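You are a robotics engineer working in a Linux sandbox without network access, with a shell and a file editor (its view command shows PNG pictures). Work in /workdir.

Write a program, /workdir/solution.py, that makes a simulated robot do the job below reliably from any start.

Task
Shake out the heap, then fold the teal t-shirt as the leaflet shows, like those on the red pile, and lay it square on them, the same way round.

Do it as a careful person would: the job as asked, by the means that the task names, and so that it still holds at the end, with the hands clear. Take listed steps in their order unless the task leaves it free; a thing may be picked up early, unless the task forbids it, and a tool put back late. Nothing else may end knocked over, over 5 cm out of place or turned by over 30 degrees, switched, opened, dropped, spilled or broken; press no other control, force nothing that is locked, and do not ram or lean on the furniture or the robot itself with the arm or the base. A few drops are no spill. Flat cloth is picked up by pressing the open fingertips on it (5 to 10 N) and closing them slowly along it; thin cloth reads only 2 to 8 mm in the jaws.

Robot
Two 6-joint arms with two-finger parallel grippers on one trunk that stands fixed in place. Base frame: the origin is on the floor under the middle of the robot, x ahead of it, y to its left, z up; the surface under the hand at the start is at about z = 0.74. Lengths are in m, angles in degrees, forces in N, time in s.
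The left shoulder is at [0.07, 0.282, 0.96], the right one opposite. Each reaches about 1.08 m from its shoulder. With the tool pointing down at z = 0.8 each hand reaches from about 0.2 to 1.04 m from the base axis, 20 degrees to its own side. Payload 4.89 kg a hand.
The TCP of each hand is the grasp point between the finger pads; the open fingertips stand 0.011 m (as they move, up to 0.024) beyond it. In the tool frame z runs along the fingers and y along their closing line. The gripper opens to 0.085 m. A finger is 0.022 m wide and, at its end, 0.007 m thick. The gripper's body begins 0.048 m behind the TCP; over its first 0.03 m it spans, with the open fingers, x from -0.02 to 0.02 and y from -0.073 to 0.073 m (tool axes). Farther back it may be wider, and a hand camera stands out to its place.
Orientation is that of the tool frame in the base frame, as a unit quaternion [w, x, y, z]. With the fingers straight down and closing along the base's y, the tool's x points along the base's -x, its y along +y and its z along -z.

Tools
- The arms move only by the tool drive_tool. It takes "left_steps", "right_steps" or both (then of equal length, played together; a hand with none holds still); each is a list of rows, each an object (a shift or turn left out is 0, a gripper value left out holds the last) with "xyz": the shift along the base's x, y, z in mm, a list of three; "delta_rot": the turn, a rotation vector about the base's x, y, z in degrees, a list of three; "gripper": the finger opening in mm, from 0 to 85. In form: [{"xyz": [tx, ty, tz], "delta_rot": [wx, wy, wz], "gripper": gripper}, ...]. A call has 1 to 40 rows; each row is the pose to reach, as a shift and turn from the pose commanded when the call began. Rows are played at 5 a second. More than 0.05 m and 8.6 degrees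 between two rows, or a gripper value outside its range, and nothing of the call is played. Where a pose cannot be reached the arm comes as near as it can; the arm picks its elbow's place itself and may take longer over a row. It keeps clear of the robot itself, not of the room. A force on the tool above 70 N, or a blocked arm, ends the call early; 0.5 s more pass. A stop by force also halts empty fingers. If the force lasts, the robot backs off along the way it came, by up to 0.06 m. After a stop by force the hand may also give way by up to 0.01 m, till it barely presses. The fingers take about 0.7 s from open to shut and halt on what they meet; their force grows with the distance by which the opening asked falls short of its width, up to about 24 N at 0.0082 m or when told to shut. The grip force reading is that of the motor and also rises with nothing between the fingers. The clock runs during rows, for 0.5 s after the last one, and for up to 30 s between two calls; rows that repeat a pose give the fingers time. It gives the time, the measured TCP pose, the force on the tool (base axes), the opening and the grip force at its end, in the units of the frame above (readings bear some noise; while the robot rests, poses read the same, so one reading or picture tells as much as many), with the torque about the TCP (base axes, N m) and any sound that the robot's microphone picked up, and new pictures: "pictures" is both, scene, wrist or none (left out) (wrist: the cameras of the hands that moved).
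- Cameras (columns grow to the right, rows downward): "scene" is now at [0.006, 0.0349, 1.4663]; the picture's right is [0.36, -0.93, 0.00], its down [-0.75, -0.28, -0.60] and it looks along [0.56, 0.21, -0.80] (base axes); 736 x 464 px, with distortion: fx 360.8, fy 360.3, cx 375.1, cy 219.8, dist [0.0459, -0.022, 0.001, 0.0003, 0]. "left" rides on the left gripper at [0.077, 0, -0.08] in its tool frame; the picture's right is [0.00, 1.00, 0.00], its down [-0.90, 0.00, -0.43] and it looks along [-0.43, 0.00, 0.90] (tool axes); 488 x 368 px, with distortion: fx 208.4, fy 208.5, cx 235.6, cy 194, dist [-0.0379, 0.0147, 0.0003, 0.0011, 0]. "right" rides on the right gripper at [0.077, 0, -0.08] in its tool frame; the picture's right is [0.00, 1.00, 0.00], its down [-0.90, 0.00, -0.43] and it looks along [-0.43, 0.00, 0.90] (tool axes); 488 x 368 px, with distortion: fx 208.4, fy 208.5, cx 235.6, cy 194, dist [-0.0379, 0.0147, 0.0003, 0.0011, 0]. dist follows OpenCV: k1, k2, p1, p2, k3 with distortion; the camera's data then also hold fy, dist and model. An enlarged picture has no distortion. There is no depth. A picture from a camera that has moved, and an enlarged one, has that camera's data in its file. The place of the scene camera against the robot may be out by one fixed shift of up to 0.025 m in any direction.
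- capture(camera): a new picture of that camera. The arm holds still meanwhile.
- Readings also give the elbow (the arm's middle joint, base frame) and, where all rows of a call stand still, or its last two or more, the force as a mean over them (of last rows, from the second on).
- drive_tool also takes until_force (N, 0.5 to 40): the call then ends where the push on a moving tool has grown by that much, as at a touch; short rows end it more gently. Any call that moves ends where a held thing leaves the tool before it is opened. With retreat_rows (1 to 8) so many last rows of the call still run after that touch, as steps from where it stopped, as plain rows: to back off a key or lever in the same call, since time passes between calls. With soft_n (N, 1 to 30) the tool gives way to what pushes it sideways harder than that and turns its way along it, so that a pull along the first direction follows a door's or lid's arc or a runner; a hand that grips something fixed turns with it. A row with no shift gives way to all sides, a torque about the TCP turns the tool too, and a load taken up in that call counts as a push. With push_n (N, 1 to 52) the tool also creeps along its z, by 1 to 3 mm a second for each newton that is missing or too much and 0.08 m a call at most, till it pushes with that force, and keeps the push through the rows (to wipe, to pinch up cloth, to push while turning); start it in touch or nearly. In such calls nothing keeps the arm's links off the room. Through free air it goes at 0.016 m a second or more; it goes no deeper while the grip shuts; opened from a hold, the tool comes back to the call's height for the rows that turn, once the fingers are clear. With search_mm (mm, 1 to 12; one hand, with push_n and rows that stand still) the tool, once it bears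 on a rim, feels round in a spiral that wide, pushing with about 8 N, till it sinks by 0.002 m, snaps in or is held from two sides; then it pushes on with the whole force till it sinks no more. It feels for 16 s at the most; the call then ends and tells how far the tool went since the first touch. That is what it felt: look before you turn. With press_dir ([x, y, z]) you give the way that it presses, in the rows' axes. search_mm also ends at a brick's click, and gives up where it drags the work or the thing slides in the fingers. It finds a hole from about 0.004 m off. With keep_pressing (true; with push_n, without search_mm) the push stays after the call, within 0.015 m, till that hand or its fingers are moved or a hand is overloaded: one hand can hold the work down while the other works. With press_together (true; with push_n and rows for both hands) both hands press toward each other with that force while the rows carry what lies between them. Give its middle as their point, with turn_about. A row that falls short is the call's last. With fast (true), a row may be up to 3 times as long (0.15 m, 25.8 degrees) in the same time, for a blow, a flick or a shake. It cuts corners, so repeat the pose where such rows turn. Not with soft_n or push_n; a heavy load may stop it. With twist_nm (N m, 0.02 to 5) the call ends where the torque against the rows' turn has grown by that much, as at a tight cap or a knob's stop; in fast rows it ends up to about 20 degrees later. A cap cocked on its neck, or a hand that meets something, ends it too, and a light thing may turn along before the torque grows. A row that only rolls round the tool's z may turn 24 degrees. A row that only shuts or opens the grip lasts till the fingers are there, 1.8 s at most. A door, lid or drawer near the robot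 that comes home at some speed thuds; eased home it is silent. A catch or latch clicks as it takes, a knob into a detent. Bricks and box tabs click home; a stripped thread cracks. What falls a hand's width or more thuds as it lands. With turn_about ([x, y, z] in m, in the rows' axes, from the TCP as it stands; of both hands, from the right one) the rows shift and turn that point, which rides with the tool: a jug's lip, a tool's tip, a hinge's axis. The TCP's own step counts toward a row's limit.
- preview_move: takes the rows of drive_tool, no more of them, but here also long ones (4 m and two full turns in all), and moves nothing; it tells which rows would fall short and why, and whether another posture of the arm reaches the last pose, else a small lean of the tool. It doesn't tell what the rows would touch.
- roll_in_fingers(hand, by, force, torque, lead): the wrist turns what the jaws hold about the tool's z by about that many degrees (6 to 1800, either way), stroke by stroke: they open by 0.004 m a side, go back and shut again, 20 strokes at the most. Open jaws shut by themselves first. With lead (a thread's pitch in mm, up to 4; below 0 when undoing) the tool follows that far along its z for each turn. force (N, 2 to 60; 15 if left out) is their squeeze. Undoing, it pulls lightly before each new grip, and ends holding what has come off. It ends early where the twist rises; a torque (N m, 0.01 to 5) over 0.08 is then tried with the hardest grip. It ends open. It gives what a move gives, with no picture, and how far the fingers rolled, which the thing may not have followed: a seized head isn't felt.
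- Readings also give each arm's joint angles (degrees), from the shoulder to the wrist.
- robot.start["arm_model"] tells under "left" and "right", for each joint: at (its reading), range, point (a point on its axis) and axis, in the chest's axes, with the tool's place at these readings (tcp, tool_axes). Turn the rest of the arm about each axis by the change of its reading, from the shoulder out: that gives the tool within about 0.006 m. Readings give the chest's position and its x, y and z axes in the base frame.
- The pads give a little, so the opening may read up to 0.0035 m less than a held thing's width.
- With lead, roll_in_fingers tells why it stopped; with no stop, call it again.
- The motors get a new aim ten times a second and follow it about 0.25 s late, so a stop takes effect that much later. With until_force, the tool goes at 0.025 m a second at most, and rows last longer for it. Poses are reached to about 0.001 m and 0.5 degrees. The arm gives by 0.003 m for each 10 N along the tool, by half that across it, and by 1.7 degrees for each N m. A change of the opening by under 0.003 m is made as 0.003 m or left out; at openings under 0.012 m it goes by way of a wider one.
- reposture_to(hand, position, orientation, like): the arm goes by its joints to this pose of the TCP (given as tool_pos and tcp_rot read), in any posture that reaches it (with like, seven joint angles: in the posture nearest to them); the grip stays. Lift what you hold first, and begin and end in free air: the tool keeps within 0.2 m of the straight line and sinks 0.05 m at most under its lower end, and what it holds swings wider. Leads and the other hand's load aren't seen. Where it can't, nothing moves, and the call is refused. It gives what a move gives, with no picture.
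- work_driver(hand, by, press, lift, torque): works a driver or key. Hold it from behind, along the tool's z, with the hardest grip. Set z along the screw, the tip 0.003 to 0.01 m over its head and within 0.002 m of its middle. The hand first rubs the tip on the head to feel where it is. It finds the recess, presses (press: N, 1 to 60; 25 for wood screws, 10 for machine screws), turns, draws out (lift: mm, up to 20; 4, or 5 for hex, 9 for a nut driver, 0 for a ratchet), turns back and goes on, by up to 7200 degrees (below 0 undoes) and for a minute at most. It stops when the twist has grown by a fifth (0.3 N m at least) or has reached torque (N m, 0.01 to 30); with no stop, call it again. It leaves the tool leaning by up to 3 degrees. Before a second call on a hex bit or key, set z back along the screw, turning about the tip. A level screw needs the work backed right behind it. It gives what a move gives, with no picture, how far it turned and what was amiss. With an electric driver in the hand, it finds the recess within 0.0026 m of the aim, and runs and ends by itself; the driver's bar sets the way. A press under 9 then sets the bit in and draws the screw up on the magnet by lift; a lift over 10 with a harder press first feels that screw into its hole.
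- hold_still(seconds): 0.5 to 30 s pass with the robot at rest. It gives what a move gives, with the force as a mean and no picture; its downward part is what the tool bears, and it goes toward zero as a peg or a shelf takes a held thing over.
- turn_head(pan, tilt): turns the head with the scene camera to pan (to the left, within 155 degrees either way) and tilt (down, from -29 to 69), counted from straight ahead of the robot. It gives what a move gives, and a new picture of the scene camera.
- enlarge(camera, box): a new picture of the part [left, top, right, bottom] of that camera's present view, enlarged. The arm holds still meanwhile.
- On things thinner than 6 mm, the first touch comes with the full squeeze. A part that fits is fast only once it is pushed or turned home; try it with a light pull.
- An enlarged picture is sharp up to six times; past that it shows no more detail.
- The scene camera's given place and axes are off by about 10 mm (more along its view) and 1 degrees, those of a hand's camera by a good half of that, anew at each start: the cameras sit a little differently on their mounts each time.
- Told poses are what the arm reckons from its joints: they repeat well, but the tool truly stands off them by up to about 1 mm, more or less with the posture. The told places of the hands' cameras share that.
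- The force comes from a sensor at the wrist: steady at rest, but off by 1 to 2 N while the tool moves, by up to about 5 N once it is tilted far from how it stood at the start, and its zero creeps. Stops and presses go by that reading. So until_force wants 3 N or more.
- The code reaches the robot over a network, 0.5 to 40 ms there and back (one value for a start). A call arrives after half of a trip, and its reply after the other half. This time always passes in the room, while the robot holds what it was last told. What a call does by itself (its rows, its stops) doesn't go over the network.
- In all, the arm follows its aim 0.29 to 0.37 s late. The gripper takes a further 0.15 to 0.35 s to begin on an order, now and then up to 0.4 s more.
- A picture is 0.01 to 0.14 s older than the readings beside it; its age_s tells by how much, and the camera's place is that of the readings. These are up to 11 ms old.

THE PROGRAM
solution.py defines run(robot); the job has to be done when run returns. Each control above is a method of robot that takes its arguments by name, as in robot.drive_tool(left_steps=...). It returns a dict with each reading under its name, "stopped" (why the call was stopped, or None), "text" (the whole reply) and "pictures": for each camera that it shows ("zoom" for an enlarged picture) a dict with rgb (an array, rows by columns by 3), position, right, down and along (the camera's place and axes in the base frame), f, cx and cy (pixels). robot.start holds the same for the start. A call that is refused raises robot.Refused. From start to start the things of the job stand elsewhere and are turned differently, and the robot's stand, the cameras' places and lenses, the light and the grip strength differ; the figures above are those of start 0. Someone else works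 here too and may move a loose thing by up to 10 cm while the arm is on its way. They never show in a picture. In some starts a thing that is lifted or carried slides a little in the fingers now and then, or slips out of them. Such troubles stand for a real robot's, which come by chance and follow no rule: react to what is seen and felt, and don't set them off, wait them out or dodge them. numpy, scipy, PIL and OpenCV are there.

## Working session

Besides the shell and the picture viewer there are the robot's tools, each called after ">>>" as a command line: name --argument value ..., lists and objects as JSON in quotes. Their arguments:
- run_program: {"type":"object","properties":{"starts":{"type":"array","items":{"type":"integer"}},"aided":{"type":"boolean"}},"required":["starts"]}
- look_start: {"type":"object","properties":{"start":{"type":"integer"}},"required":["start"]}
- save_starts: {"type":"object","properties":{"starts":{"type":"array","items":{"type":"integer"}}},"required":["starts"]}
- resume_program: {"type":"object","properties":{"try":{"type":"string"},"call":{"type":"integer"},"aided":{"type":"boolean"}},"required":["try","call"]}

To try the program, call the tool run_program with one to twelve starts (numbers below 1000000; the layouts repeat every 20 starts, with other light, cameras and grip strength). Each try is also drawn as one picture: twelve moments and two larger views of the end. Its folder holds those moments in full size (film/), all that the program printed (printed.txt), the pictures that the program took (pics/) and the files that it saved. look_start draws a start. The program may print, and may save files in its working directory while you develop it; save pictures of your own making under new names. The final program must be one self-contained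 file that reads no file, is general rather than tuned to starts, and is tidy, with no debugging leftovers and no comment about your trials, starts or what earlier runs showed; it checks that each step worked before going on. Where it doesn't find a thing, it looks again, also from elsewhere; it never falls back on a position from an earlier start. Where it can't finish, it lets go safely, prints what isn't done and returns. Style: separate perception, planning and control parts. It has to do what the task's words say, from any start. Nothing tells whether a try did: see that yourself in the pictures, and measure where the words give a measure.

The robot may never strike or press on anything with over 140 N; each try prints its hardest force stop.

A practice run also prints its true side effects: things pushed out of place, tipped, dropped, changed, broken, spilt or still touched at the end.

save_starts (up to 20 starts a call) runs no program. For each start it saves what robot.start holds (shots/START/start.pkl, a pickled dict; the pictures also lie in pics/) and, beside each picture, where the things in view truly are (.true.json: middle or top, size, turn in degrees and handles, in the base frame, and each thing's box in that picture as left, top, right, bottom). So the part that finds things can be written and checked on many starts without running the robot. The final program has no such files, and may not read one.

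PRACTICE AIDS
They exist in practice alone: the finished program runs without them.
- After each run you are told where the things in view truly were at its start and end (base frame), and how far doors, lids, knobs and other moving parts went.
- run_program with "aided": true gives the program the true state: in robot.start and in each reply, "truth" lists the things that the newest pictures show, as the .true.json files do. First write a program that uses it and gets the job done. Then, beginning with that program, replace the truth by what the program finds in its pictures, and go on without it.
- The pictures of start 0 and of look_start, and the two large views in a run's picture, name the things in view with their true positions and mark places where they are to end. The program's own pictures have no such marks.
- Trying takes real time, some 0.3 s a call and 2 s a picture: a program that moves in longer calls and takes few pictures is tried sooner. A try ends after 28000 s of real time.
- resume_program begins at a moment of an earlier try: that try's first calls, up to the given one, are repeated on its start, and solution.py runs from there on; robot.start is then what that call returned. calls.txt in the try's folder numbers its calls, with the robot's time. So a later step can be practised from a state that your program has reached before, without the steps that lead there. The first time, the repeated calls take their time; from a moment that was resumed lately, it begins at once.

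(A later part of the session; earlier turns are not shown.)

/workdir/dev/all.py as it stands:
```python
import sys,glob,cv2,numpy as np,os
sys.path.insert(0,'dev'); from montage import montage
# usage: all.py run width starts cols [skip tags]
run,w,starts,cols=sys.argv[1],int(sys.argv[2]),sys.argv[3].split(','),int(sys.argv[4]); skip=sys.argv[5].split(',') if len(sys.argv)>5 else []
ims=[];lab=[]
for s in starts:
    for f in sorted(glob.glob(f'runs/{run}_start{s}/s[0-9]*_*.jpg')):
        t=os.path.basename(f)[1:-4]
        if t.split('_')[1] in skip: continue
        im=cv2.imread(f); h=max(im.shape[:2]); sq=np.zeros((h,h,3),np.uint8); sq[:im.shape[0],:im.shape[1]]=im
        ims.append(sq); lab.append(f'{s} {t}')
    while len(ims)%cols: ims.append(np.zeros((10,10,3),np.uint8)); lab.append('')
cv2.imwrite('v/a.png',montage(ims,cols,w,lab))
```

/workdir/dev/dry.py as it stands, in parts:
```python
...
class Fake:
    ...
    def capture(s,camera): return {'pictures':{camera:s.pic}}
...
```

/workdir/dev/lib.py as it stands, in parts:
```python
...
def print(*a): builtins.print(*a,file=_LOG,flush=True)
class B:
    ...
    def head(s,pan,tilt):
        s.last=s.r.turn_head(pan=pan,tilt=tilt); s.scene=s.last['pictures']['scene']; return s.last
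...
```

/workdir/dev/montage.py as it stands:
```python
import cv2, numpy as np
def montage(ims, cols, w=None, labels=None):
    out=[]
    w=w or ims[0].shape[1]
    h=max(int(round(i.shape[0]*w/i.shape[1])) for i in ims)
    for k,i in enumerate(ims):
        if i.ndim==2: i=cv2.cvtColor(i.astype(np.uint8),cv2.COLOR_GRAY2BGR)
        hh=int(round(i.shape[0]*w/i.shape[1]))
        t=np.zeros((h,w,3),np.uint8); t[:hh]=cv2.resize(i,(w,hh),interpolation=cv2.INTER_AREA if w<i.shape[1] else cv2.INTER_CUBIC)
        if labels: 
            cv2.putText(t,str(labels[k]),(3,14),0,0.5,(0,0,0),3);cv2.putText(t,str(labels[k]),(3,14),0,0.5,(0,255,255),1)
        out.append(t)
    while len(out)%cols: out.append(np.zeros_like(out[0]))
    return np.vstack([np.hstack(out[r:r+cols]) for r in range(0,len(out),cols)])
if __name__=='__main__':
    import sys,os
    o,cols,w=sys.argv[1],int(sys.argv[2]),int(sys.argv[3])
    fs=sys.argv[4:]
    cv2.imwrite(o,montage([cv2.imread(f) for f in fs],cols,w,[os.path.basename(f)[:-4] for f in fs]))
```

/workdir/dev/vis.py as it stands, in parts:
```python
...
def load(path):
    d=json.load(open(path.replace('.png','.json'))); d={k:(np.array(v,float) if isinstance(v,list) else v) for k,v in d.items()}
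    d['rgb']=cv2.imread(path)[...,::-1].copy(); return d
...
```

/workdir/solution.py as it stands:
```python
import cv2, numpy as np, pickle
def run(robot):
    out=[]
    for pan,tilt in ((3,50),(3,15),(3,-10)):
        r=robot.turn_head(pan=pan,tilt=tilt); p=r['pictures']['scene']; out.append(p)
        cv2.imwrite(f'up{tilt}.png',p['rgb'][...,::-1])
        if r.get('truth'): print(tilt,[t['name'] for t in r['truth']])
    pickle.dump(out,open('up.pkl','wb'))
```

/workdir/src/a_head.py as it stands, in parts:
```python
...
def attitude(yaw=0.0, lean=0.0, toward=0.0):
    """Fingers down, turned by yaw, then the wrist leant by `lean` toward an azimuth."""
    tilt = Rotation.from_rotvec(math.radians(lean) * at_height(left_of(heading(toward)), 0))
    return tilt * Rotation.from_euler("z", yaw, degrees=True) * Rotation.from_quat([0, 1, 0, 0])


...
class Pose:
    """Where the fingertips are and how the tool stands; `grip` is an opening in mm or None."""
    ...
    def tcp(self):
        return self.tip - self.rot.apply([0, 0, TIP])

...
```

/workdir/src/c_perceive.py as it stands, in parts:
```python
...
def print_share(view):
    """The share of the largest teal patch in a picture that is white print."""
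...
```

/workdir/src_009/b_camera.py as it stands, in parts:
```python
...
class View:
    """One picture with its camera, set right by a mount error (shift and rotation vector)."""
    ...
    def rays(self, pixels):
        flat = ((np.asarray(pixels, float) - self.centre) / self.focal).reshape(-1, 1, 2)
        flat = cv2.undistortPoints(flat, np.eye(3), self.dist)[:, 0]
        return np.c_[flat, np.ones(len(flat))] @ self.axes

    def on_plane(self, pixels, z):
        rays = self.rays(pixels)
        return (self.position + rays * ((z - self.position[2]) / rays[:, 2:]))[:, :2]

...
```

>>> run_program --starts '[0,2,7,4,9,11,15,18,1,3,5,14]' --aided true

```text
start 0: the program ran to its end; ended at 4 s after 3 calls; force stops 0; side effects: none; picture: runs/013_start0/film.png
truly, at the start (base frame, m): teal t-shirt middle [0.455, 0.301, 0.772], its own corners (two of the hem, then the upper outer ends) [[0.534, 0.305, 0.741], [0.462, 0.296, 0.741], [0.406, 0.399, 0.741], [0.51, 0.224, 0.741]], the middle of its top edge [0.371, 0.323, 0.745], 20% lying open; folded red t-shirt middle [0.479, -0.232, 0.771], turned -60.0 degrees; folded red t-shirt middle [0.485, -0.228, 0.75], turned -63.0 degrees; t-shirt leaflet middle [0.818, -0.356, 0.873], turned -94.0 degrees
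truly, at the end (base frame, m): teal t-shirt middle [0.455, 0.301, 0.772], its own corners (two of the hem, then the upper outer ends) [[0.534, 0.305, 0.741], [0.462, 0.296, 0.741], [0.406, 0.399, 0.741], [0.51, 0.224, 0.741]], the middle of its top edge [0.371, 0.323, 0.745], 20% lying open; folded red t-shirt middle [0.479, -0.232, 0.771], turned -60.0 degrees; folded red t-shirt middle [0.485, -0.228, 0.75], turned -63.0 degrees; t-shirt leaflet middle [0.818, -0.356, 0.873], turned -94.0 degrees
50 ['teal t-shirt', 'folded red t-shirt', 'folded red t-shirt', 't-shirt leaflet']
15 ['teal t-shirt', 'folded red t-shirt', 'folded red t-shirt', 't-shirt leaflet']
-10 ['teal t-shirt', 'folded red t-shirt', 'folded red t-shirt', 't-shirt leaflet']

start 2: the program ran to its end; ended at 4 s after 3 calls; force stops 0; side effects: none; picture: runs/013_start2/film.png
truly, at the start (base frame, m): teal t-shirt middle [0.411, 0.269, 0.772], its own corners (two of the hem, then the upper outer ends) [[0.332, 0.265, 0.741], [0.404, 0.274, 0.741], [0.46, 0.171, 0.741], [0.356, 0.346, 0.741]], the middle of its top edge [0.495, 0.247, 0.745], 20% lying open; t-shirt leaflet middle [0.726, -0.397, 0.873], turned -93.0 degrees; folded red t-shirt middle [0.378, -0.339, 0.771], turned -79.0 degrees; folded red t-shirt middle [0.388, -0.327, 0.75], turned -82.0 degrees
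truly, at the end (base frame, m): teal t-shirt middle [0.411, 0.269, 0.772], its own corners (two of the hem, then the upper outer ends) [[0.332, 0.265, 0.741], [0.404, 0.274, 0.741], [0.46, 0.171, 0.741], [0.356, 0.346, 0.741]], the middle of its top edge [0.495, 0.247, 0.745], 20% lying open; t-shirt leaflet middle [0.726, -0.397, 0.873], turned -93.0 degrees; folded red t-shirt middle [0.378, -0.339, 0.771], turned -79.0 degrees; folded red t-shirt middle [0.388, -0.327, 0.75], turned -82.0 degrees
50 ['teal t-shirt', 't-shirt leaflet', 'folded red t-shirt', 'folded red t-shirt']
15 ['teal t-shirt', 't-shirt leaflet', 'folded red t-shirt', 'folded red t-shirt']
-10 ['teal t-shirt', 't-shirt leaflet', 'folded red t-shirt', 'folded red t-shirt']

start 7: the program ran to its end; ended at 4 s after 3 calls; force stops 0; side effects: none; picture: runs/013_start7/film.png
truly, at the start (base frame, m): teal t-shirt middle [0.505, 0.151, 0.772], its own corners (two of the hem, then the upper outer ends) [[0.584, 0.156, 0.741], [0.512, 0.147, 0.741], [0.456, 0.249, 0.741], [0.56, 0.074, 0.741]], the middle of its top edge [0.421, 0.173, 0.745], 20% lying open; t-shirt leaflet middle [0.761, -0.515, 0.873], turned -93.0 degrees; folded red t-shirt middle [0.479, -0.402, 0.771], turned -113.0 degrees; folded red t-shirt middle [0.488, -0.397, 0.75], turned -116.0 degrees
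truly, at the end (base frame, m): teal t-shirt middle [0.505, 0.151, 0.772], its own corners (two of the hem, then the upper outer ends) [[0.584, 0.156, 0.741], [0.512, 0.147, 0.741], [0.456, 0.249, 0.741], [0.56, 0.074, 0.741]], the middle of its top edge [0.421, 0.173, 0.745], 20% lying open; t-shirt leaflet middle [0.761, -0.515, 0.873], turned -93.0 degrees; folded red t-shirt middle [0.479, -0.402, 0.771], turned -113.0 degrees; folded red t-shirt middle [0.488, -0.397, 0.75], turned -116.0 degrees
50 ['teal t-shirt', 't-shirt leaflet', 'folded red t-shirt', 'folded red t-shirt']
15 ['teal t-shirt', 't-shirt leaflet', 'folded red t-shirt', 'folded red t-shirt']
-10 ['teal t-shirt', 't-shirt leaflet', 'folded red t-shirt', 'folded red t-shirt']

start 4: the program ran to its end; ended at 4 s after 3 calls; force stops 0; side effects: none; picture: runs/013_start4/film.png
truly, at the start (base frame, m): teal t-shirt middle [0.461, 0.319, 0.772], its own corners (two of the hem, then the upper outer ends) [[0.382, 0.315, 0.741], [0.454, 0.324, 0.741], [0.51, 0.221, 0.741], [0.406, 0.396, 0.741]], the middle of its top edge [0.545, 0.297, 0.745], 20% lying open; folded red t-shirt middle [0.452, -0.239, 0.771], turned -59.0 degrees; folded red t-shirt middle [0.457, -0.234, 0.75], turned -62.0 degrees; t-shirt leaflet middle [0.812, -0.312, 0.873], turned -87.0 degrees
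truly, at the end (base frame, m): teal t-shirt middle [0.461, 0.319, 0.772], its own corners (two of the hem, then the upper outer ends) [[0.382, 0.315, 0.741], [0.454, 0.324, 0.741], [0.51, 0.221, 0.741], [0.406, 0.396, 0.741]], the middle of its top edge [0.545, 0.297, 0.745], 20% lying open; folded red t-shirt middle [0.452, -0.239, 0.771], turned -59.0 degrees; folded red t-shirt middle [0.457, -0.234, 0.75], turned -62.0 degrees; t-shirt leaflet middle [0.812, -0.312, 0.873], turned -87.0 degrees
50 ['teal t-shirt', 'folded red t-shirt', 'folded red t-shirt', 't-shirt leaflet']
15 ['teal t-shirt', 'folded red t-shirt', 'folded red t-shirt', 't-shirt leaflet']
-10 ['teal t-shirt', 'folded red t-shirt', 'folded red t-shirt', 't-shirt leaflet']

start 9: the program ran to its end; ended at 4 s after 3 calls; force stops 0; side effects: none; picture: runs/013_start9/film.png
truly, at the start (base frame, m): teal t-shirt middle [0.455, 0.201, 0.772], its own corners (two of the hem, then the upper outer ends) [[0.534, 0.205, 0.741], [0.462, 0.196, 0.741], [0.406, 0.299, 0.741], [0.51, 0.124, 0.741]], the middle of its top edge [0.371, 0.223, 0.745], 20% lying open; t-shirt leaflet middle [0.756, -0.419, 0.873], turned -74.0 degrees; folded red t-shirt middle [0.43, -0.471, 0.771], turned -117.0 degrees; folded red t-shirt middle [0.439, -0.467, 0.75], turned -120.0 degrees
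truly, at the end (base frame, m): teal t-shirt middle [0.455, 0.201, 0.772], its own corners (two of the hem, then the upper outer ends) [[0.534, 0.205, 0.741], [0.462, 0.196, 0.741], [0.406, 0.299, 0.741], [0.51, 0.124, 0.741]], the middle of its top edge [0.371, 0.223, 0.745], 20% lying open; t-shirt leaflet middle [0.756, -0.419, 0.873], turned -74.0 degrees; folded red t-shirt middle [0.43, -0.471, 0.771], turned -117.0 degrees; folded red t-shirt middle [0.439, -0.467, 0.75], turned -120.0 degrees
50 ['teal t-shirt', 't-shirt leaflet', 'folded red t-shirt', 'folded red t-shirt']
15 ['teal t-shirt', 't-shirt leaflet', 'folded red t-shirt', 'folded red t-shirt']
-10 ['teal t-shirt', 't-shirt leaflet', 'folded red t-shirt', 'folded red t-shirt']

start 11: the program ran to its end; ended at 4 s after 3 calls; force stops 0; side effects: none; picture: runs/013_start11/film.png
truly, at the start (base frame, m): teal t-shirt middle [0.411, 0.319, 0.772], its own corners (two of the hem, then the upper outer ends) [[0.332, 0.315, 0.741], [0.404, 0.324, 0.741], [0.46, 0.221, 0.741], [0.356, 0.396, 0.741]], the middle of its top edge [0.495, 0.297, 0.745], 20% lying open; t-shirt leaflet middle [0.731, -0.302, 0.873], turned -81.0 degrees; folded red t-shirt middle [0.41, -0.237, 0.771], turned -108.0 degrees; folded red t-shirt middle [0.419, -0.235, 0.75], turned -110.0 degrees
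truly, at the end (base frame, m): teal t-shirt middle [0.411, 0.319, 0.772], its own corners (two of the hem, then the upper outer ends) [[0.332, 0.315, 0.741], [0.404, 0.324, 0.741], [0.46, 0.221, 0.741], [0.356, 0.396, 0.741]], the middle of its top edge [0.495, 0.297, 0.745], 20% lying open; t-shirt leaflet middle [0.731, -0.302, 0.873], turned -81.0 degrees; folded red t-shirt middle [0.41, -0.237, 0.771], turned -108.0 degrees; folded red t-shirt middle [0.419, -0.235, 0.75], turned -110.0 degrees
50 ['teal t-shirt', 't-shirt leaflet', 'folded red t-shirt', 'folded red t-shirt']
15 ['teal t-shirt', 't-shirt leaflet', 'folded red t-shirt', 'folded red t-shirt']
-10 ['teal t-shirt', 't-shirt leaflet', 'folded red t-shirt', 'folded red t-shirt']

start 15: the program ran to its end; ended at 4 s after 3 calls; force stops 0; side effects: none; picture: runs/013_start15/film.png
truly, at the start (base frame, m): teal t-shirt middle [0.405, 0.301, 0.772], its own corners (two of the hem, then the upper outer ends) [[0.484, 0.305, 0.741], [0.412, 0.296, 0.741], [0.356, 0.399, 0.741], [0.46, 0.224, 0.741]], the middle of its top edge [0.321, 0.323, 0.745], 20% lying open; t-shirt leaflet middle [0.749, -0.272, 0.873], turned -88.0 degrees; folded red t-shirt middle [0.411, -0.362, 0.771], turned -99.0 degrees; folded red t-shirt middle [0.421, -0.365, 0.75], turned -102.0 degrees
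truly, at the end (base frame, m): teal t-shirt middle [0.405, 0.301, 0.772], its own corners (two of the hem, then the upper outer ends) [[0.484, 0.305, 0.741], [0.412, 0.296, 0.741], [0.356, 0.399, 0.741], [0.46, 0.224, 0.741]], the middle of its top edge [0.321, 0.323, 0.745], 20% lying open; t-shirt leaflet middle [0.749, -0.272, 0.873], turned -88.0 degrees; folded red t-shirt middle [0.411, -0.362, 0.771], turned -99.0 degrees; folded red t-shirt middle [0.421, -0.365, 0.75], turned -102.0 degrees
50 ['teal t-shirt', 't-shirt leaflet', 'folded red t-shirt', 'folded red t-shirt']
15 ['teal t-shirt', 't-shirt leaflet', 'folded red t-shirt', 'folded red t-shirt']
-10 ['teal t-shirt', 't-shirt leaflet', 'folded red t-shirt', 'folded red t-shirt']

start 18: the program ran to its end; ended at 4 s after 3 calls; force stops 0; side effects: none; picture: runs/013_start18/film.png
truly, at the start (base frame, m): teal t-shirt middle [0.405, 0.251, 0.772], its own corners (two of the hem, then the upper outer ends) [[0.484, 0.255, 0.741], [0.412, 0.246, 0.741], [0.356, 0.349, 0.741], [0.46, 0.174, 0.741]], the middle of its top edge [0.321, 0.273, 0.745], 20% lying open; t-shirt leaflet middle [0.783, -0.376, 0.873], turned -89.0 degrees; folded red t-shirt middle [0.365, -0.373, 0.771], turned -106.0 degrees; folded red t-shirt middle [0.374, -0.372, 0.75], turned -109.0 degrees
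truly, at the end (base frame, m): teal t-shirt middle [0.405, 0.251, 0.772], its own corners (two of the hem, then the upper outer ends) [[0.484, 0.255, 0.741], [0.412, 0.246, 0.741], [0.356, 0.349, 0.741], [0.46, 0.174, 0.741]], the middle of its top edge [0.321, 0.273, 0.745], 20% lying open; t-shirt leaflet middle [0.783, -0.376, 0.873], turned -89.0 degrees; folded red t-shirt middle [0.365, -0.373, 0.771], turned -106.0 degrees; folded red t-shirt middle [0.374, -0.372, 0.75], turned -109.0 degrees
50 ['teal t-shirt', 't-shirt leaflet', 'folded red t-shirt', 'folded red t-shirt']
15 ['teal t-shirt', 't-shirt leaflet', 'folded red t-shirt', 'folded red t-shirt']
-10 ['teal t-shirt', 't-shirt leaflet', 'folded red t-shirt', 'folded red t-shirt']

start 1: the program ran to its end; ended at 4 s after 3 calls; force stops 0; side effects: none; picture: runs/013_start1/film.png
truly, at the start (base frame, m): teal t-shirt middle [0.553, -0.088, 0.742], its own corners (two of the hem, then the upper outer ends) [[0.322, -0.255, 0.742], [0.321, 0.078, 0.742], [0.667, 0.165, 0.743], [0.669, -0.34, 0.743]], the middle of its top edge [0.756, -0.087, 0.742], 100% lying open; folded red t-shirt middle [0.461, -0.497, 0.771], turned -103.0 degrees; folded red t-shirt middle [0.471, -0.498, 0.75], turned -106.0 degrees; t-shirt leaflet middle [0.868, -0.471, 0.873], turned -83.0 degrees
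truly, at the end (base frame, m): teal t-shirt middle [0.553, -0.088, 0.742], its own corners (two of the hem, then the upper outer ends) [[0.322, -0.255, 0.742], [0.321, 0.078, 0.742], [0.667, 0.165, 0.743], [0.669, -0.34, 0.743]], the middle of its top edge [0.756, -0.087, 0.742], 100% lying open; folded red t-shirt middle [0.461, -0.497, 0.771], turned -103.0 degrees; folded red t-shirt middle [0.471, -0.498, 0.75], turned -106.0 degrees; t-shirt leaflet middle [0.868, -0.471, 0.873], turned -83.0 degrees
50 ['teal t-shirt', 'folded red t-shirt', 'folded red t-shirt', 't-shirt leaflet']
15 ['teal t-shirt', 'folded red t-shirt', 'folded red t-shirt', 't-shirt leaflet']
-10 ['teal t-shirt', 'folded red t-shirt', 'folded red t-shirt', 't-shirt leaflet']

start 3: the program ran to its end; ended at 4 s after 3 calls; force stops 0; side effects: none; picture: runs/013_start3/film.png
truly, at the start (base frame, m): teal t-shirt middle [0.46, 0.047, 0.742], its own corners (two of the hem, then the upper outer ends) [[0.23, -0.121, 0.742], [0.227, 0.212, 0.742], [0.573, 0.3, 0.743], [0.577, -0.205, 0.743]], the middle of its top edge [0.663, 0.048, 0.742], 100% lying open; t-shirt leaflet middle [0.771, -0.389, 0.873], turned -95.0 degrees; folded red t-shirt middle [0.354, -0.37, 0.771], turned -94.0 degrees; folded red t-shirt middle [0.364, -0.371, 0.75], turned -96.0 degrees
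truly, at the end (base frame, m): teal t-shirt middle [0.46, 0.047, 0.742], its own corners (two of the hem, then the upper outer ends) [[0.23, -0.121, 0.742], [0.227, 0.212, 0.742], [0.573, 0.3, 0.743], [0.577, -0.205, 0.743]], the middle of its top edge [0.663, 0.048, 0.742], 100% lying open; t-shirt leaflet middle [0.771, -0.389, 0.873], turned -95.0 degrees; folded red t-shirt middle [0.354, -0.37, 0.771], turned -94.0 degrees; folded red t-shirt middle [0.364, -0.371, 0.75], turned -96.0 degrees
50 ['teal t-shirt', 't-shirt leaflet', 'folded red t-shirt', 'folded red t-shirt']
15 ['teal t-shirt', 't-shirt leaflet', 'folded red t-shirt', 'folded red t-shirt']
-10 ['teal t-shirt', 't-shirt leaflet', 'folded red t-shirt', 'folded red t-shirt']

start 5: the program ran to its end; ended at 4 s after 3 calls; force stops 0; side effects: none; picture: runs/013_start5/film.png
truly, at the start (base frame, m): teal t-shirt middle [0.455, 0.058, 0.742], its own corners (two of the hem, then the upper outer ends) [[0.22, -0.104, 0.742], [0.227, 0.229, 0.742], [0.575, 0.308, 0.743], [0.565, -0.197, 0.743]], the middle of its top edge [0.658, 0.054, 0.742], 100% lying open; t-shirt leaflet middle [0.766, -0.338, 0.873], turned -95.0 degrees; folded red t-shirt middle [0.46, -0.363, 0.771], turned -87.0 degrees; folded red t-shirt middle [0.471, -0.357, 0.75], turned -90.0 degrees
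truly, at the end (base frame, m): teal t-shirt middle [0.455, 0.058, 0.742], its own corners (two of the hem, then the upper outer ends) [[0.22, -0.104, 0.742], [0.227, 0.229, 0.742], [0.575, 0.308, 0.743], [0.565, -0.197, 0.743]], the middle of its top edge [0.658, 0.054, 0.742], 100% lying open; t-shirt leaflet middle [0.766, -0.338, 0.873], turned -95.0 degrees; folded red t-shirt middle [0.46, -0.363, 0.771], turned -87.0 degrees; folded red t-shirt middle [0.471, -0.357, 0.75], turned -90.0 degrees
50 ['teal t-shirt', 't-shirt leaflet', 'folded red t-shirt', 'folded red t-shirt']
15 ['teal t-shirt', 't-shirt leaflet', 'folded red t-shirt', 'folded red t-shirt']
-10 ['teal t-shirt', 't-shirt leaflet', 'folded red t-shirt', 'folded red t-shirt']

start 14: the program ran to its end; ended at 4 s after 3 calls; force stops 0; side effects: none; picture: runs/013_start14/film.png
truly, at the start (base frame, m): teal t-shirt middle [0.557, 0.06, 0.742], its own corners (two of the hem, then the upper outer ends) [[0.322, -0.102, 0.742], [0.329, 0.231, 0.742], [0.677, 0.31, 0.743], [0.667, -0.195, 0.743]], the middle of its top edge [0.76, 0.056, 0.742], 100% lying open; folded red t-shirt middle [0.538, -0.348, 0.771], turned -73.0 degrees; folded red t-shirt middle [0.547, -0.337, 0.75], turned -75.0 degrees; t-shirt leaflet middle [0.837, -0.371, 0.873], turned -90.0 degrees
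truly, at the end (base frame, m): teal t-shirt middle [0.557, 0.06, 0.742], its own corners (two of the hem, then the upper outer ends) [[0.322, -0.102, 0.742], [0.329, 0.231, 0.742], [0.677, 0.31, 0.743], [0.667, -0.195, 0.743]], the middle of its top edge [0.76, 0.056, 0.742], 100% lying open; folded red t-shirt middle [0.538, -0.348, 0.771], turned -73.0 degrees; folded red t-shirt middle [0.547, -0.337, 0.75], turned -75.0 degrees; t-shirt leaflet middle [0.837, -0.371, 0.873], turned -90.0 degrees
50 ['teal t-shirt', 'folded red t-shirt', 'folded red t-shirt', 't-shirt leaflet']
15 ['teal t-shirt', 'folded red t-shirt', 'folded red t-shirt', 't-shirt leaflet']
-10 ['teal t-shirt', 'folded red t-shirt', 'folded red t-shirt', 't-shirt leaflet']
```

```bash
cd /workdir; python - <<'E'
import cv2,sys
sys.path.insert(0,'dev')
from montage import montage
S=[0,2,7,4,9,11,15,18,1,3,5,14]
ims=[cv2.imread(f'runs/013_start{s}/up15.png') for s in S]
cv2.imwrite('v/a.png',montage(ims,3,560,[str(s) for s in S]))
E
```

```text
(no output)
```

View /workdir/v/a.png

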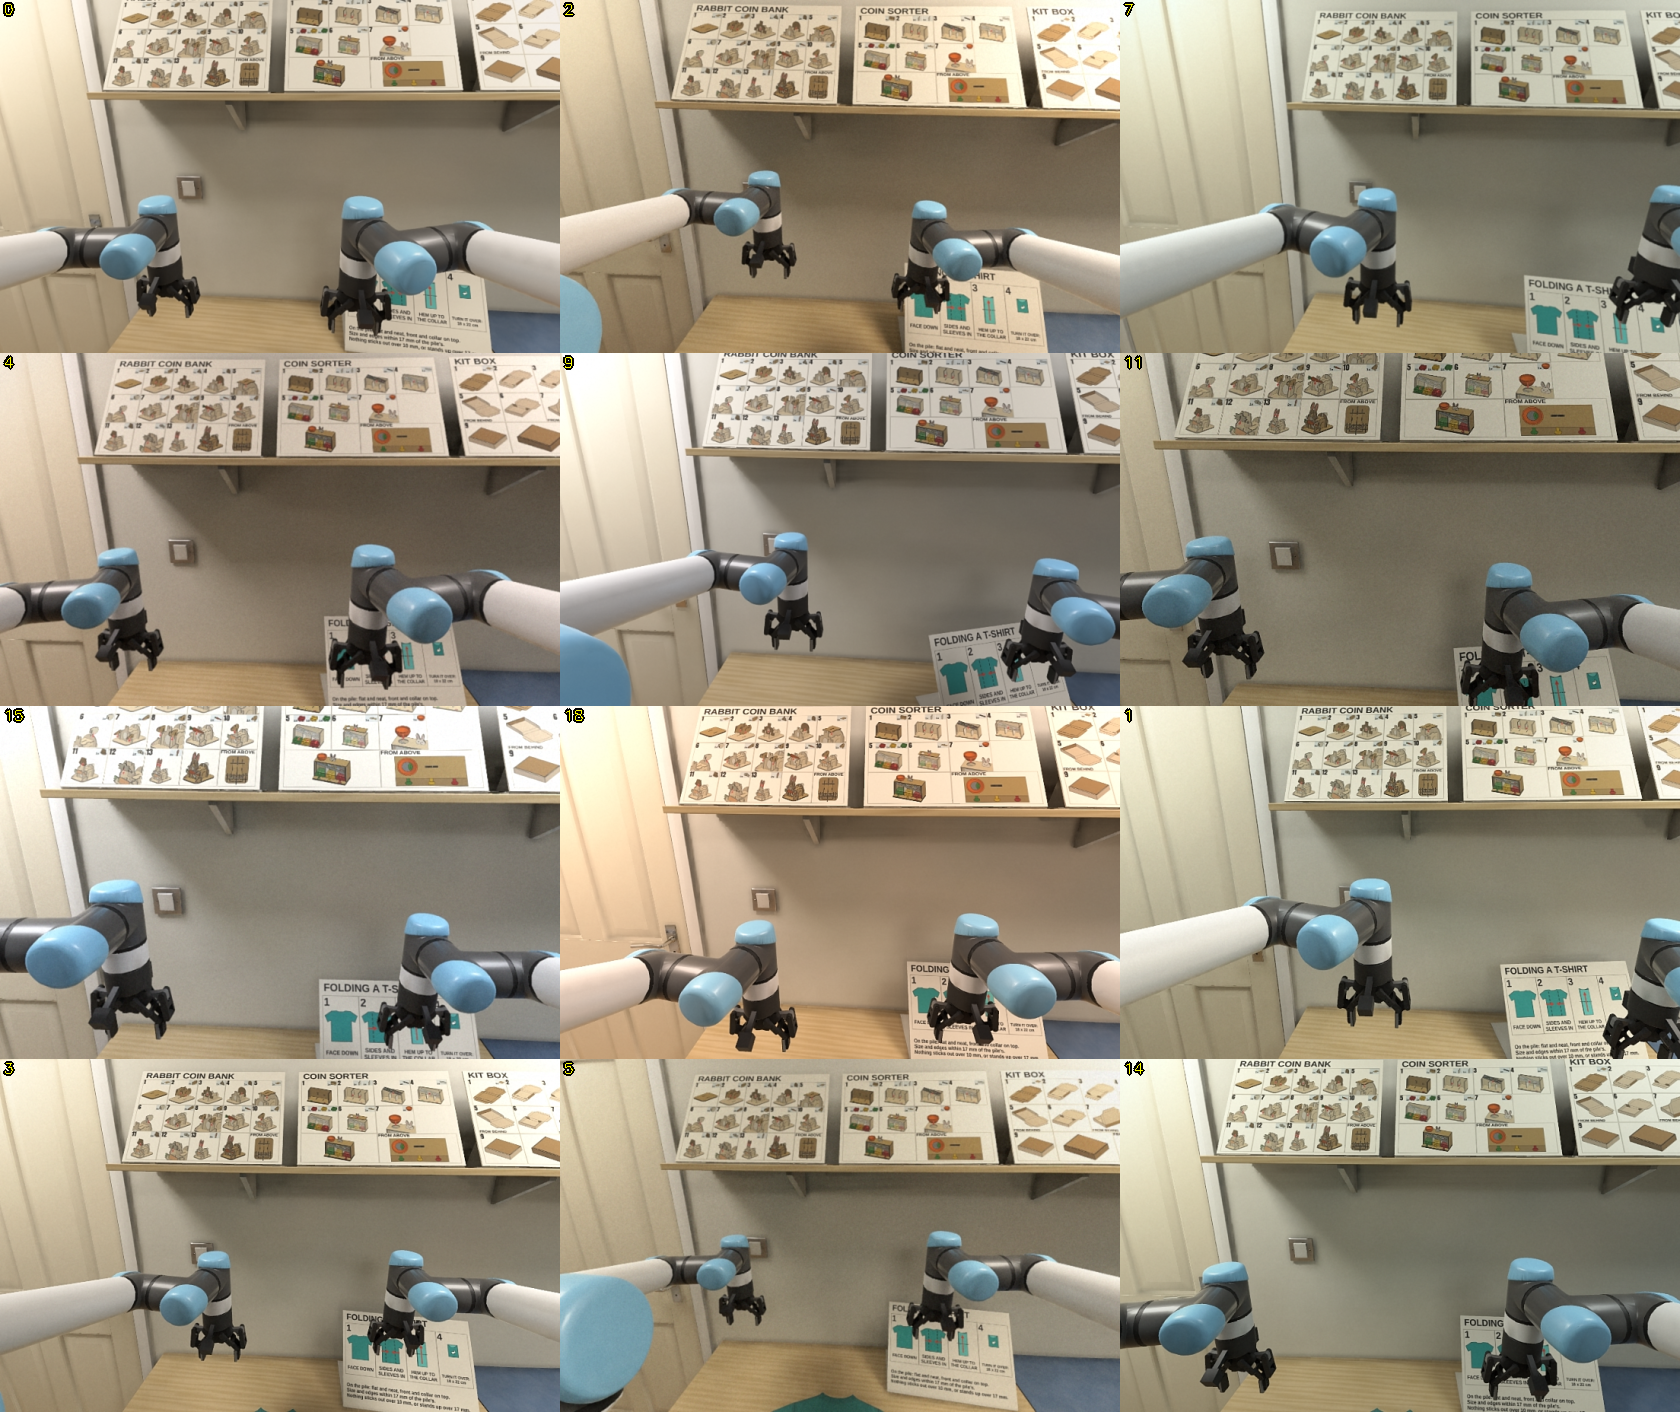

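```bash
cd /workdir; python - <<'E'
import pickle,numpy as np
exec(open('src/a_head.py').read()+open('src/b_camera.py').read())
D={0:(87,96,.25,.6),2:(96,105,.2,.55),7:(166,105,.3,.45),4:(79,107,.25,.62),9:(125,99,.25,.5),11:(33,91,.2,.62),15:(40,86,.2,.6),18:(103,104,.2,.55)}
A=[];b=[];R=[]
for s,(u,v,near,left) in D.items():
    V=View(pickle.load(open(f'runs/013_start{s}/up.pkl','rb'))[1]); r=V.rays([[u*736/560,v*736/560]])[0]; k=r[1]/r[0]
    # left+c - py = k (near+d - px)
    A.append([1,-k]); b.append(k*(near-V.position[0])-left+V.position[1]); R.append((V.position,r,near))
x=np.linalg.lstsq(np.array(A),np.array(b),rcond=None)[0]; print(x,np.array(A)@x-b)
for p,r,near in R: print((p+r*(near+x[1]-p[0])/r[0]).round(3),p.round(3))
E
```

```text
[-0.1201114   0.39535806] [ 0.01116386 -0.02205079  0.00587894  0.00662177 -0.00636445  0.01233155
  0.00396412 -0.011545  ]
[0.645 0.469 1.538] [0.046 0.007 1.545]
[0.595 0.452 1.533] [0.046 0.007 1.545]
[0.695 0.324 1.521] [0.046 0.007 1.546]
[0.645 0.493 1.517] [0.046 0.007 1.546]
[0.645 0.386 1.533] [0.046 0.007 1.546]
[0.595 0.488 1.533] [0.046 0.007 1.545]
[0.595 0.476 1.544] [0.046 0.007 1.546]
[0.595 0.441 1.538] [0.046 0.007 1.546]
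```

```bash
cd /workdir; cat src/a_head.py > solution.py; cat >> solution.py <<'E'
import pickle
def run(robot):
    out=[]
    for lean in (120,105,90):
        P=Pose(np.array([0.64,0.15,1.15]),attitude(0,lean,180)); x,y,z,w=P.rot.as_quat()
        try: r=robot.reposture_to(hand='left',position=P.tcp.tolist(),orientation=[w,x,y,z])
        except robot.Refused as e: print(e); continue
        out.append(robot.capture(camera='left')['pictures']['left']); cv2.imwrite('hand.png',out[0]['rgb'][...,::-1]); break
    out.append(robot.turn_head(pan=0,tilt=0)['pictures']['scene']); cv2.imwrite('head.png',out[-1]['rgb'][...,::-1])
    pickle.dump(out,open('up.pkl','wb'))
E
```

```text
(no output)
```

>>> run_program --starts '[7,0]' --aided true

```text
start 7: the program ran to its end; ended at 6 s after 4 calls; force stops 0; side effects: none; picture: runs/014_start7/film.png
truly, at the start (base frame, m): teal t-shirt middle [0.505, 0.151, 0.772], its own corners (two of the hem, then the upper outer ends) [[0.584, 0.156, 0.741], [0.512, 0.147, 0.741], [0.456, 0.249, 0.741], [0.56, 0.074, 0.741]], the middle of its top edge [0.421, 0.173, 0.745], 20% lying open; t-shirt leaflet middle [0.761, -0.515, 0.873], turned -93.0 degrees; folded red t-shirt middle [0.479, -0.402, 0.771], turned -113.0 degrees; folded red t-shirt middle [0.488, -0.397, 0.75], turned -116.0 degrees
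truly, at the end (base frame, m): t-shirt leaflet middle [0.761, -0.515, 0.873], turned -93.0 degrees; folded red t-shirt middle [0.479, -0.402, 0.771], turned -113.0 degrees; folded red t-shirt middle [0.488, -0.397, 0.75], turned -116.0 degrees
it found no way there; nothing moved

start 0: the program ran to its end; ended at 6 s after 4 calls; force stops 0; side effects: none; picture: runs/014_start0/film.png
truly, at the start (base frame, m): teal t-shirt middle [0.455, 0.301, 0.772], its own corners (two of the hem, then the upper outer ends) [[0.534, 0.305, 0.741], [0.462, 0.296, 0.741], [0.406, 0.399, 0.741], [0.51, 0.224, 0.741]], the middle of its top edge [0.371, 0.323, 0.745], 20% lying open; folded red t-shirt middle [0.479, -0.232, 0.771], turned -60.0 degrees; folded red t-shirt middle [0.485, -0.228, 0.75], turned -63.0 degrees; t-shirt leaflet middle [0.818, -0.356, 0.873], turned -94.0 degrees
truly, at the end (base frame, m): teal t-shirt middle [0.455, 0.301, 0.772], its own corners (two of the hem, then the upper outer ends) [[0.534, 0.305, 0.741], [0.462, 0.296, 0.741], [0.406, 0.399, 0.741], [0.51, 0.224, 0.741]], the middle of its top edge [0.371, 0.323, 0.745], 20% lying open; folded red t-shirt middle [0.479, -0.232, 0.771], turned -60.0 degrees; folded red t-shirt middle [0.485, -0.228, 0.75], turned -63.0 degrees; t-shirt leaflet middle [0.818, -0.356, 0.873], turned -94.0 degrees
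it found no way there; nothing moved
```

```bash
cd /workdir; python - <<'E'
import cv2,numpy as np
rows=[]
for s in (7,0):
    a=cv2.imread(f'runs/014_start{s}/hand.png'); b=cv2.imread(f'runs/014_start{s}/head.png'); c=np.zeros((464,488,3),np.uint8); c[:368]=a; rows.append(np.hstack([c,b]))
cv2.imwrite('v/a.png',np.vstack(rows))
E
```

```text
(no output)
```

View /workdir/v/a.png

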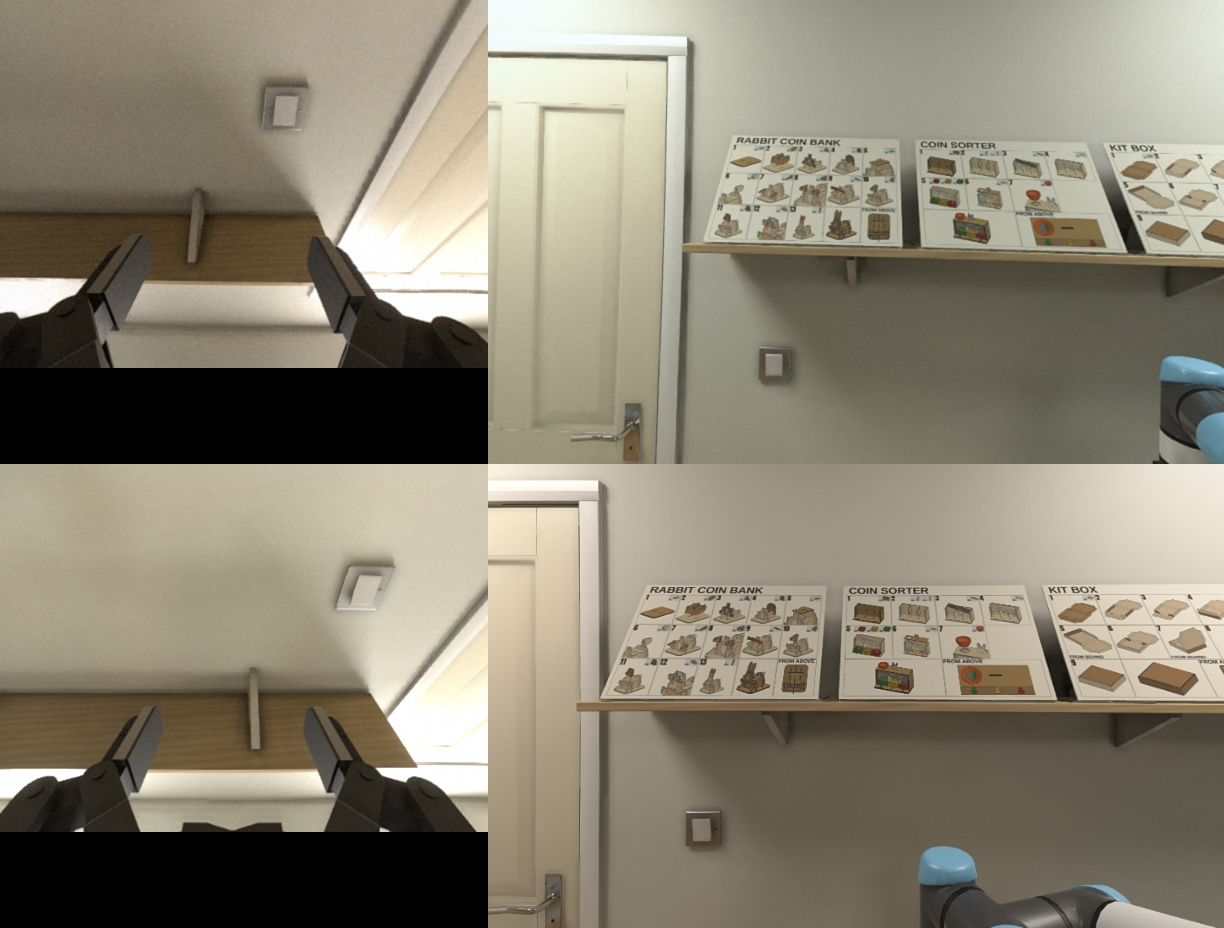

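```bash
cd /workdir; python - <<'E'
import pickle,numpy as np
exec(open('src/a_head.py').read()+open('src/b_camera.py').read())
def tri(V,p,W,q):
    a,b=V.rays([p])[0],W.rays([q])[0]; t=np.linalg.lstsq(np.c_[a,-b],W.position-V.position,rcond=None)[0]; return (V.position+t[0]*a).round(3),(W.position+t[1]*b).round(3)
V,W=map(View,pickle.load(open('runs/014_start0/up.pkl','rb')))
print('0 far .95 left .6: front-left',tri(V,(415,766-464),W,(578-488,711-464)),'back-left',tri(V,(369,693-464),W,(640-488,712-464)),'bracket low',tri(V,(253,668-464),W,(787-488,744-464)),'bracket front',tri(V,(255,749-464),W,(767-488,713-464)),'switch',tri(V,(366,590-464),W,(703-488,828-464)))
V,W=map(View,pickle.load(open('runs/014_start7/up.pkl','rb')))
print('7 far 1.0 left .45',V.on_plane([(200,281),(200,212)],1.52),'bracket low',tri(V,(199,188),W,(853-488,286)),'bracket front',tri(V,(193,262),W,(851-488,259)))
E
```

```text
0 far .95 left .6: front-left (array([0.747, 0.549, 1.527]), array([0.748, 0.547, 1.528])) back-left (array([0.945, 0.536, 1.514]), array([0.938, 0.547, 1.511])) bracket low (array([0.96 , 0.197, 1.427]), array([0.961, 0.194, 1.427])) bracket front (array([0.786, 0.195, 1.52 ]), array([0.785, 0.197, 1.52 ])) switch (array([0.96 , 0.413, 1.214]), array([0.965, 0.404, 1.216]))
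7 far 1.0 left .45 [[0.79667204 0.06622324]
 [1.02364886 0.03688412]] bracket low (array([1.004, 0.049, 1.407]), array([1.003, 0.026, 1.401])) bracket front (array([0.833, 0.047, 1.497]), array([0.833, 0.026, 1.492]))
```

```bash
cd /workdir; ls runs/012_start2/pics | sed -n 1,60p | tr '\n' ' '; cat dev/vis.py; cat dev/t5.py
```

```text
000_left.json 000_left.png 000_right.json 000_right.png 000_scene.json 000_scene.png 001_scene.json 001_scene.png 004_zoom.json 004_zoom.png 005_zoom.json 005_zoom.png 008_zoom.json 008_zoom.png 009_zoom.json 009_zoom.png 013_zoom.json 013_zoom.png 014_zoom.json 014_zoom.png 016_scene.json 016_scene.png 017_scene.json 017_scene.png 018_zoom.json 018_zoom.png 032_scene.json 032_scene.png 033_zoom.json 033_zoom.png 042_scene.json 042_scene.png 043_zoom.json 043_zoom.png 054_zoom.json 054_zoom.png 060_scene.json 060_scene.png 061_zoom.json 061_zoom.png 072_zoom.json 072_zoom.png 073_zoom.json 073_zoom.png 081_scene.json 081_scene.png 082_zoom.json 082_zoom.png 093_zoom.json 093_zoom.png 094_zoom.json 094_zoom.png 101_scene.json 101_scene.png 102_zoom.json 102_zoom.png 115_scene.json 115_scene.png 116_zoom.json 116_zoom.png import json, numpy as np, cv2
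def load(path):
    d=json.load(open(path.replace('.png','.json'))); d={k:(np.array(v,float) if isinstance(v,list) else v) for k,v in d.items()}
    d['rgb']=cv2.imread(path)[...,::-1].copy(); return d
def project(pic,P):
    d=np.asarray(P,float)-pic['position']; z=d@pic['along']; x=d@pic['right']/z; y=d@pic['down']/z
    k=pic.get('dist')
    if k is not None:
        r2=x*x+y*y; s=1+k[0]*r2+k[1]*r2*r2+k[4]*r2**3
        x,y=x*s+2*k[2]*x*y+k[3]*(r2+2*x*x),y*s+k[2]*(r2+2*y*y)+2*k[3]*x*y
    return np.stack([pic['cx']+pic['f']*x,pic['cy']+pic.get('fy',pic['f'])*y],-1)
def ortho(pic,x0,x1,y0,y1,z=0.743,res=0.001):
    X,Y=np.meshgrid(np.arange(x1,x0,-res),np.arange(y1,y0,-res),indexing='ij')
    uv=project(pic,np.stack([X,Y,np.full_like(X,z)],-1)).astype(np.float32)
    return cv2.remap(pic['rgb'],uv[...,0],uv[...,1],cv2.INTER_CUBIC)
import sys,glob,re; sys.path.insert(0,'dev')
exec(''.join(open(f).read() for f in sorted(glob.glob('src/[abc]_*.py'))))
from vis import load
from montage import montage
def cal(d):
    m=re.search(r'cal \[(.*?)\]',open(d+'/log.txt').read()); return np.array([float(x) for x in m[1].split()])/1000
ims=[];lab=[]
for d in sorted(glob.glob('runs/%s_*'%sys.argv[1])):
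    fs=sorted(glob.glob(d+'/pics/*zoom*.png'))[6:]; L=open(d+'/calls.txt').read().split('\n')
    for f in fs:
        n=int(f.split('/')[-1][:3])
        if not glob.glob(d+'/pics/%03d_scene.png'%(n-1)): continue
        v=View(load(f),cal(d)); os_=blobs(v,teal_mask(v),0.743,0.01)
        if not os_ or area_of(os_[0])<0.055: continue
        o=os_[0]; F=find_hem_corner(v,o); r=F.world([[u,0] for u in np.arange(0,.33,.01)]) if F else o[:0]; im=v.rgb[...,::-1].copy()
        for p in v.project(np.c_[r,np.full(len(r),.743)]).astype(int): cv2.circle(im,tuple(map(int,p)),4,(0,0,255),-1)
        ims.append(im); lab.append('%s %d %.2f'%(d.split('start')[1],n,len(r)*.003))
cv2.imwrite('v/a.png',montage(ims,8,170,lab))
for d in sorted(glob.glob('runs/%s_*'%sys.argv[1])):
    for f in sorted(glob.glob(d+'/pics/*zoom*.png'))[6:]:
        n=int(f.split('/')[-1][:3])
        if not glob.glob(d+'/pics/%03d_scene.png'%(n-1)): continue
        v=View(load(f),cal(d)); os_=blobs(v,teal_mask(v),0.743,0.055)
        if os_: F=find_hem_corner(v,os_[0]); print(d.split('start')[1],n,F and round(F.angle),end=' | ')
```

```bash
cd /workdir; python - <<'E'
import sys,glob; sys.path.insert(0,'dev')
exec(''.join(open(f).read() for f in sorted(glob.glob('src/[abc]_*.py'))))
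from vis import load
from montage import montage
ims=[];lab=[]
for d in sorted(glob.glob('runs/012_*')):
    for f in sorted(glob.glob(d+'/pics/*zoom*.png'))[6:]:
        n=int(f.split('/')[-1][:3])
        if glob.glob(d+'/pics/%03d_zoom.png'%(n-1)) and not glob.glob(d+'/pics/%03d_zoom.png'%(n+1)) and d.split('start')[1] in('0','2','7','11'):
            v=View(load(f)); ims.append(v.rgb[...,::-1]); lab.append('%s %d %.3f'%(d.split('start')[1],n,print_share(v)))
cv2.imwrite('v/a.png',montage(ims,4,400,lab)); print(lab)
E
```

```text
['0 136 0.029', '11 94 0.003', '11 114 0.006', '2 73 0.007', '2 94 0.011', '7 75 0.015', '7 138 0.021']
```

View /workdir/v/a.png

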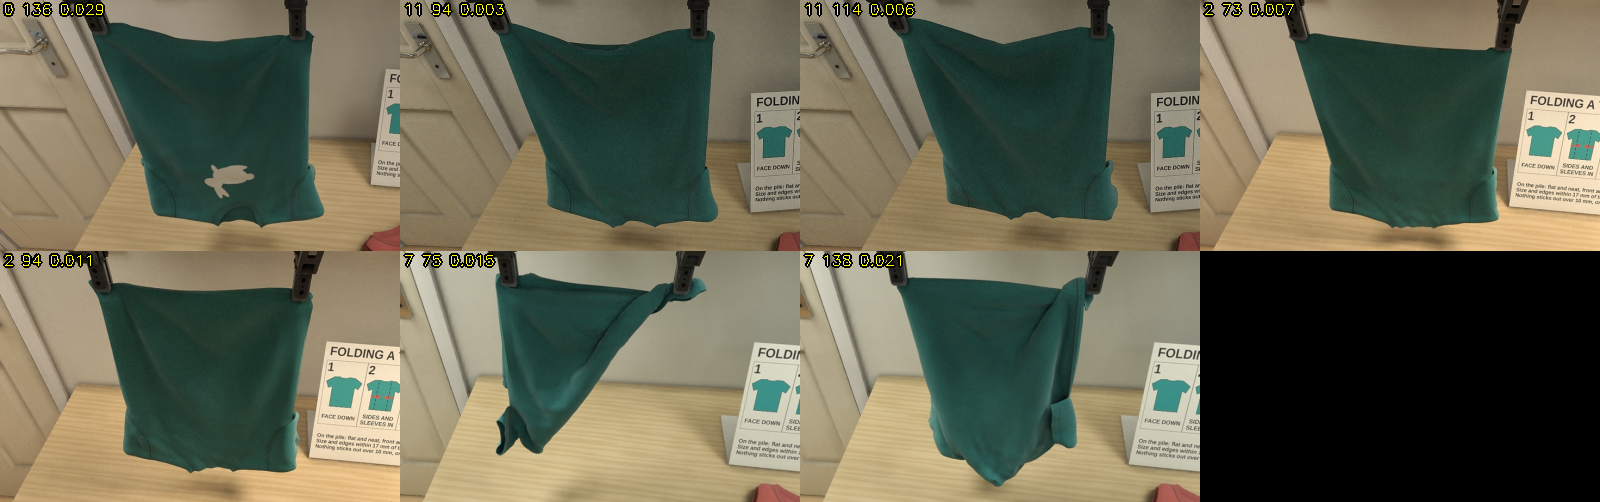

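```bash
cd /workdir; python dev/all.py 012 230 0,7,2,11 8
```

```text
(no output)
```

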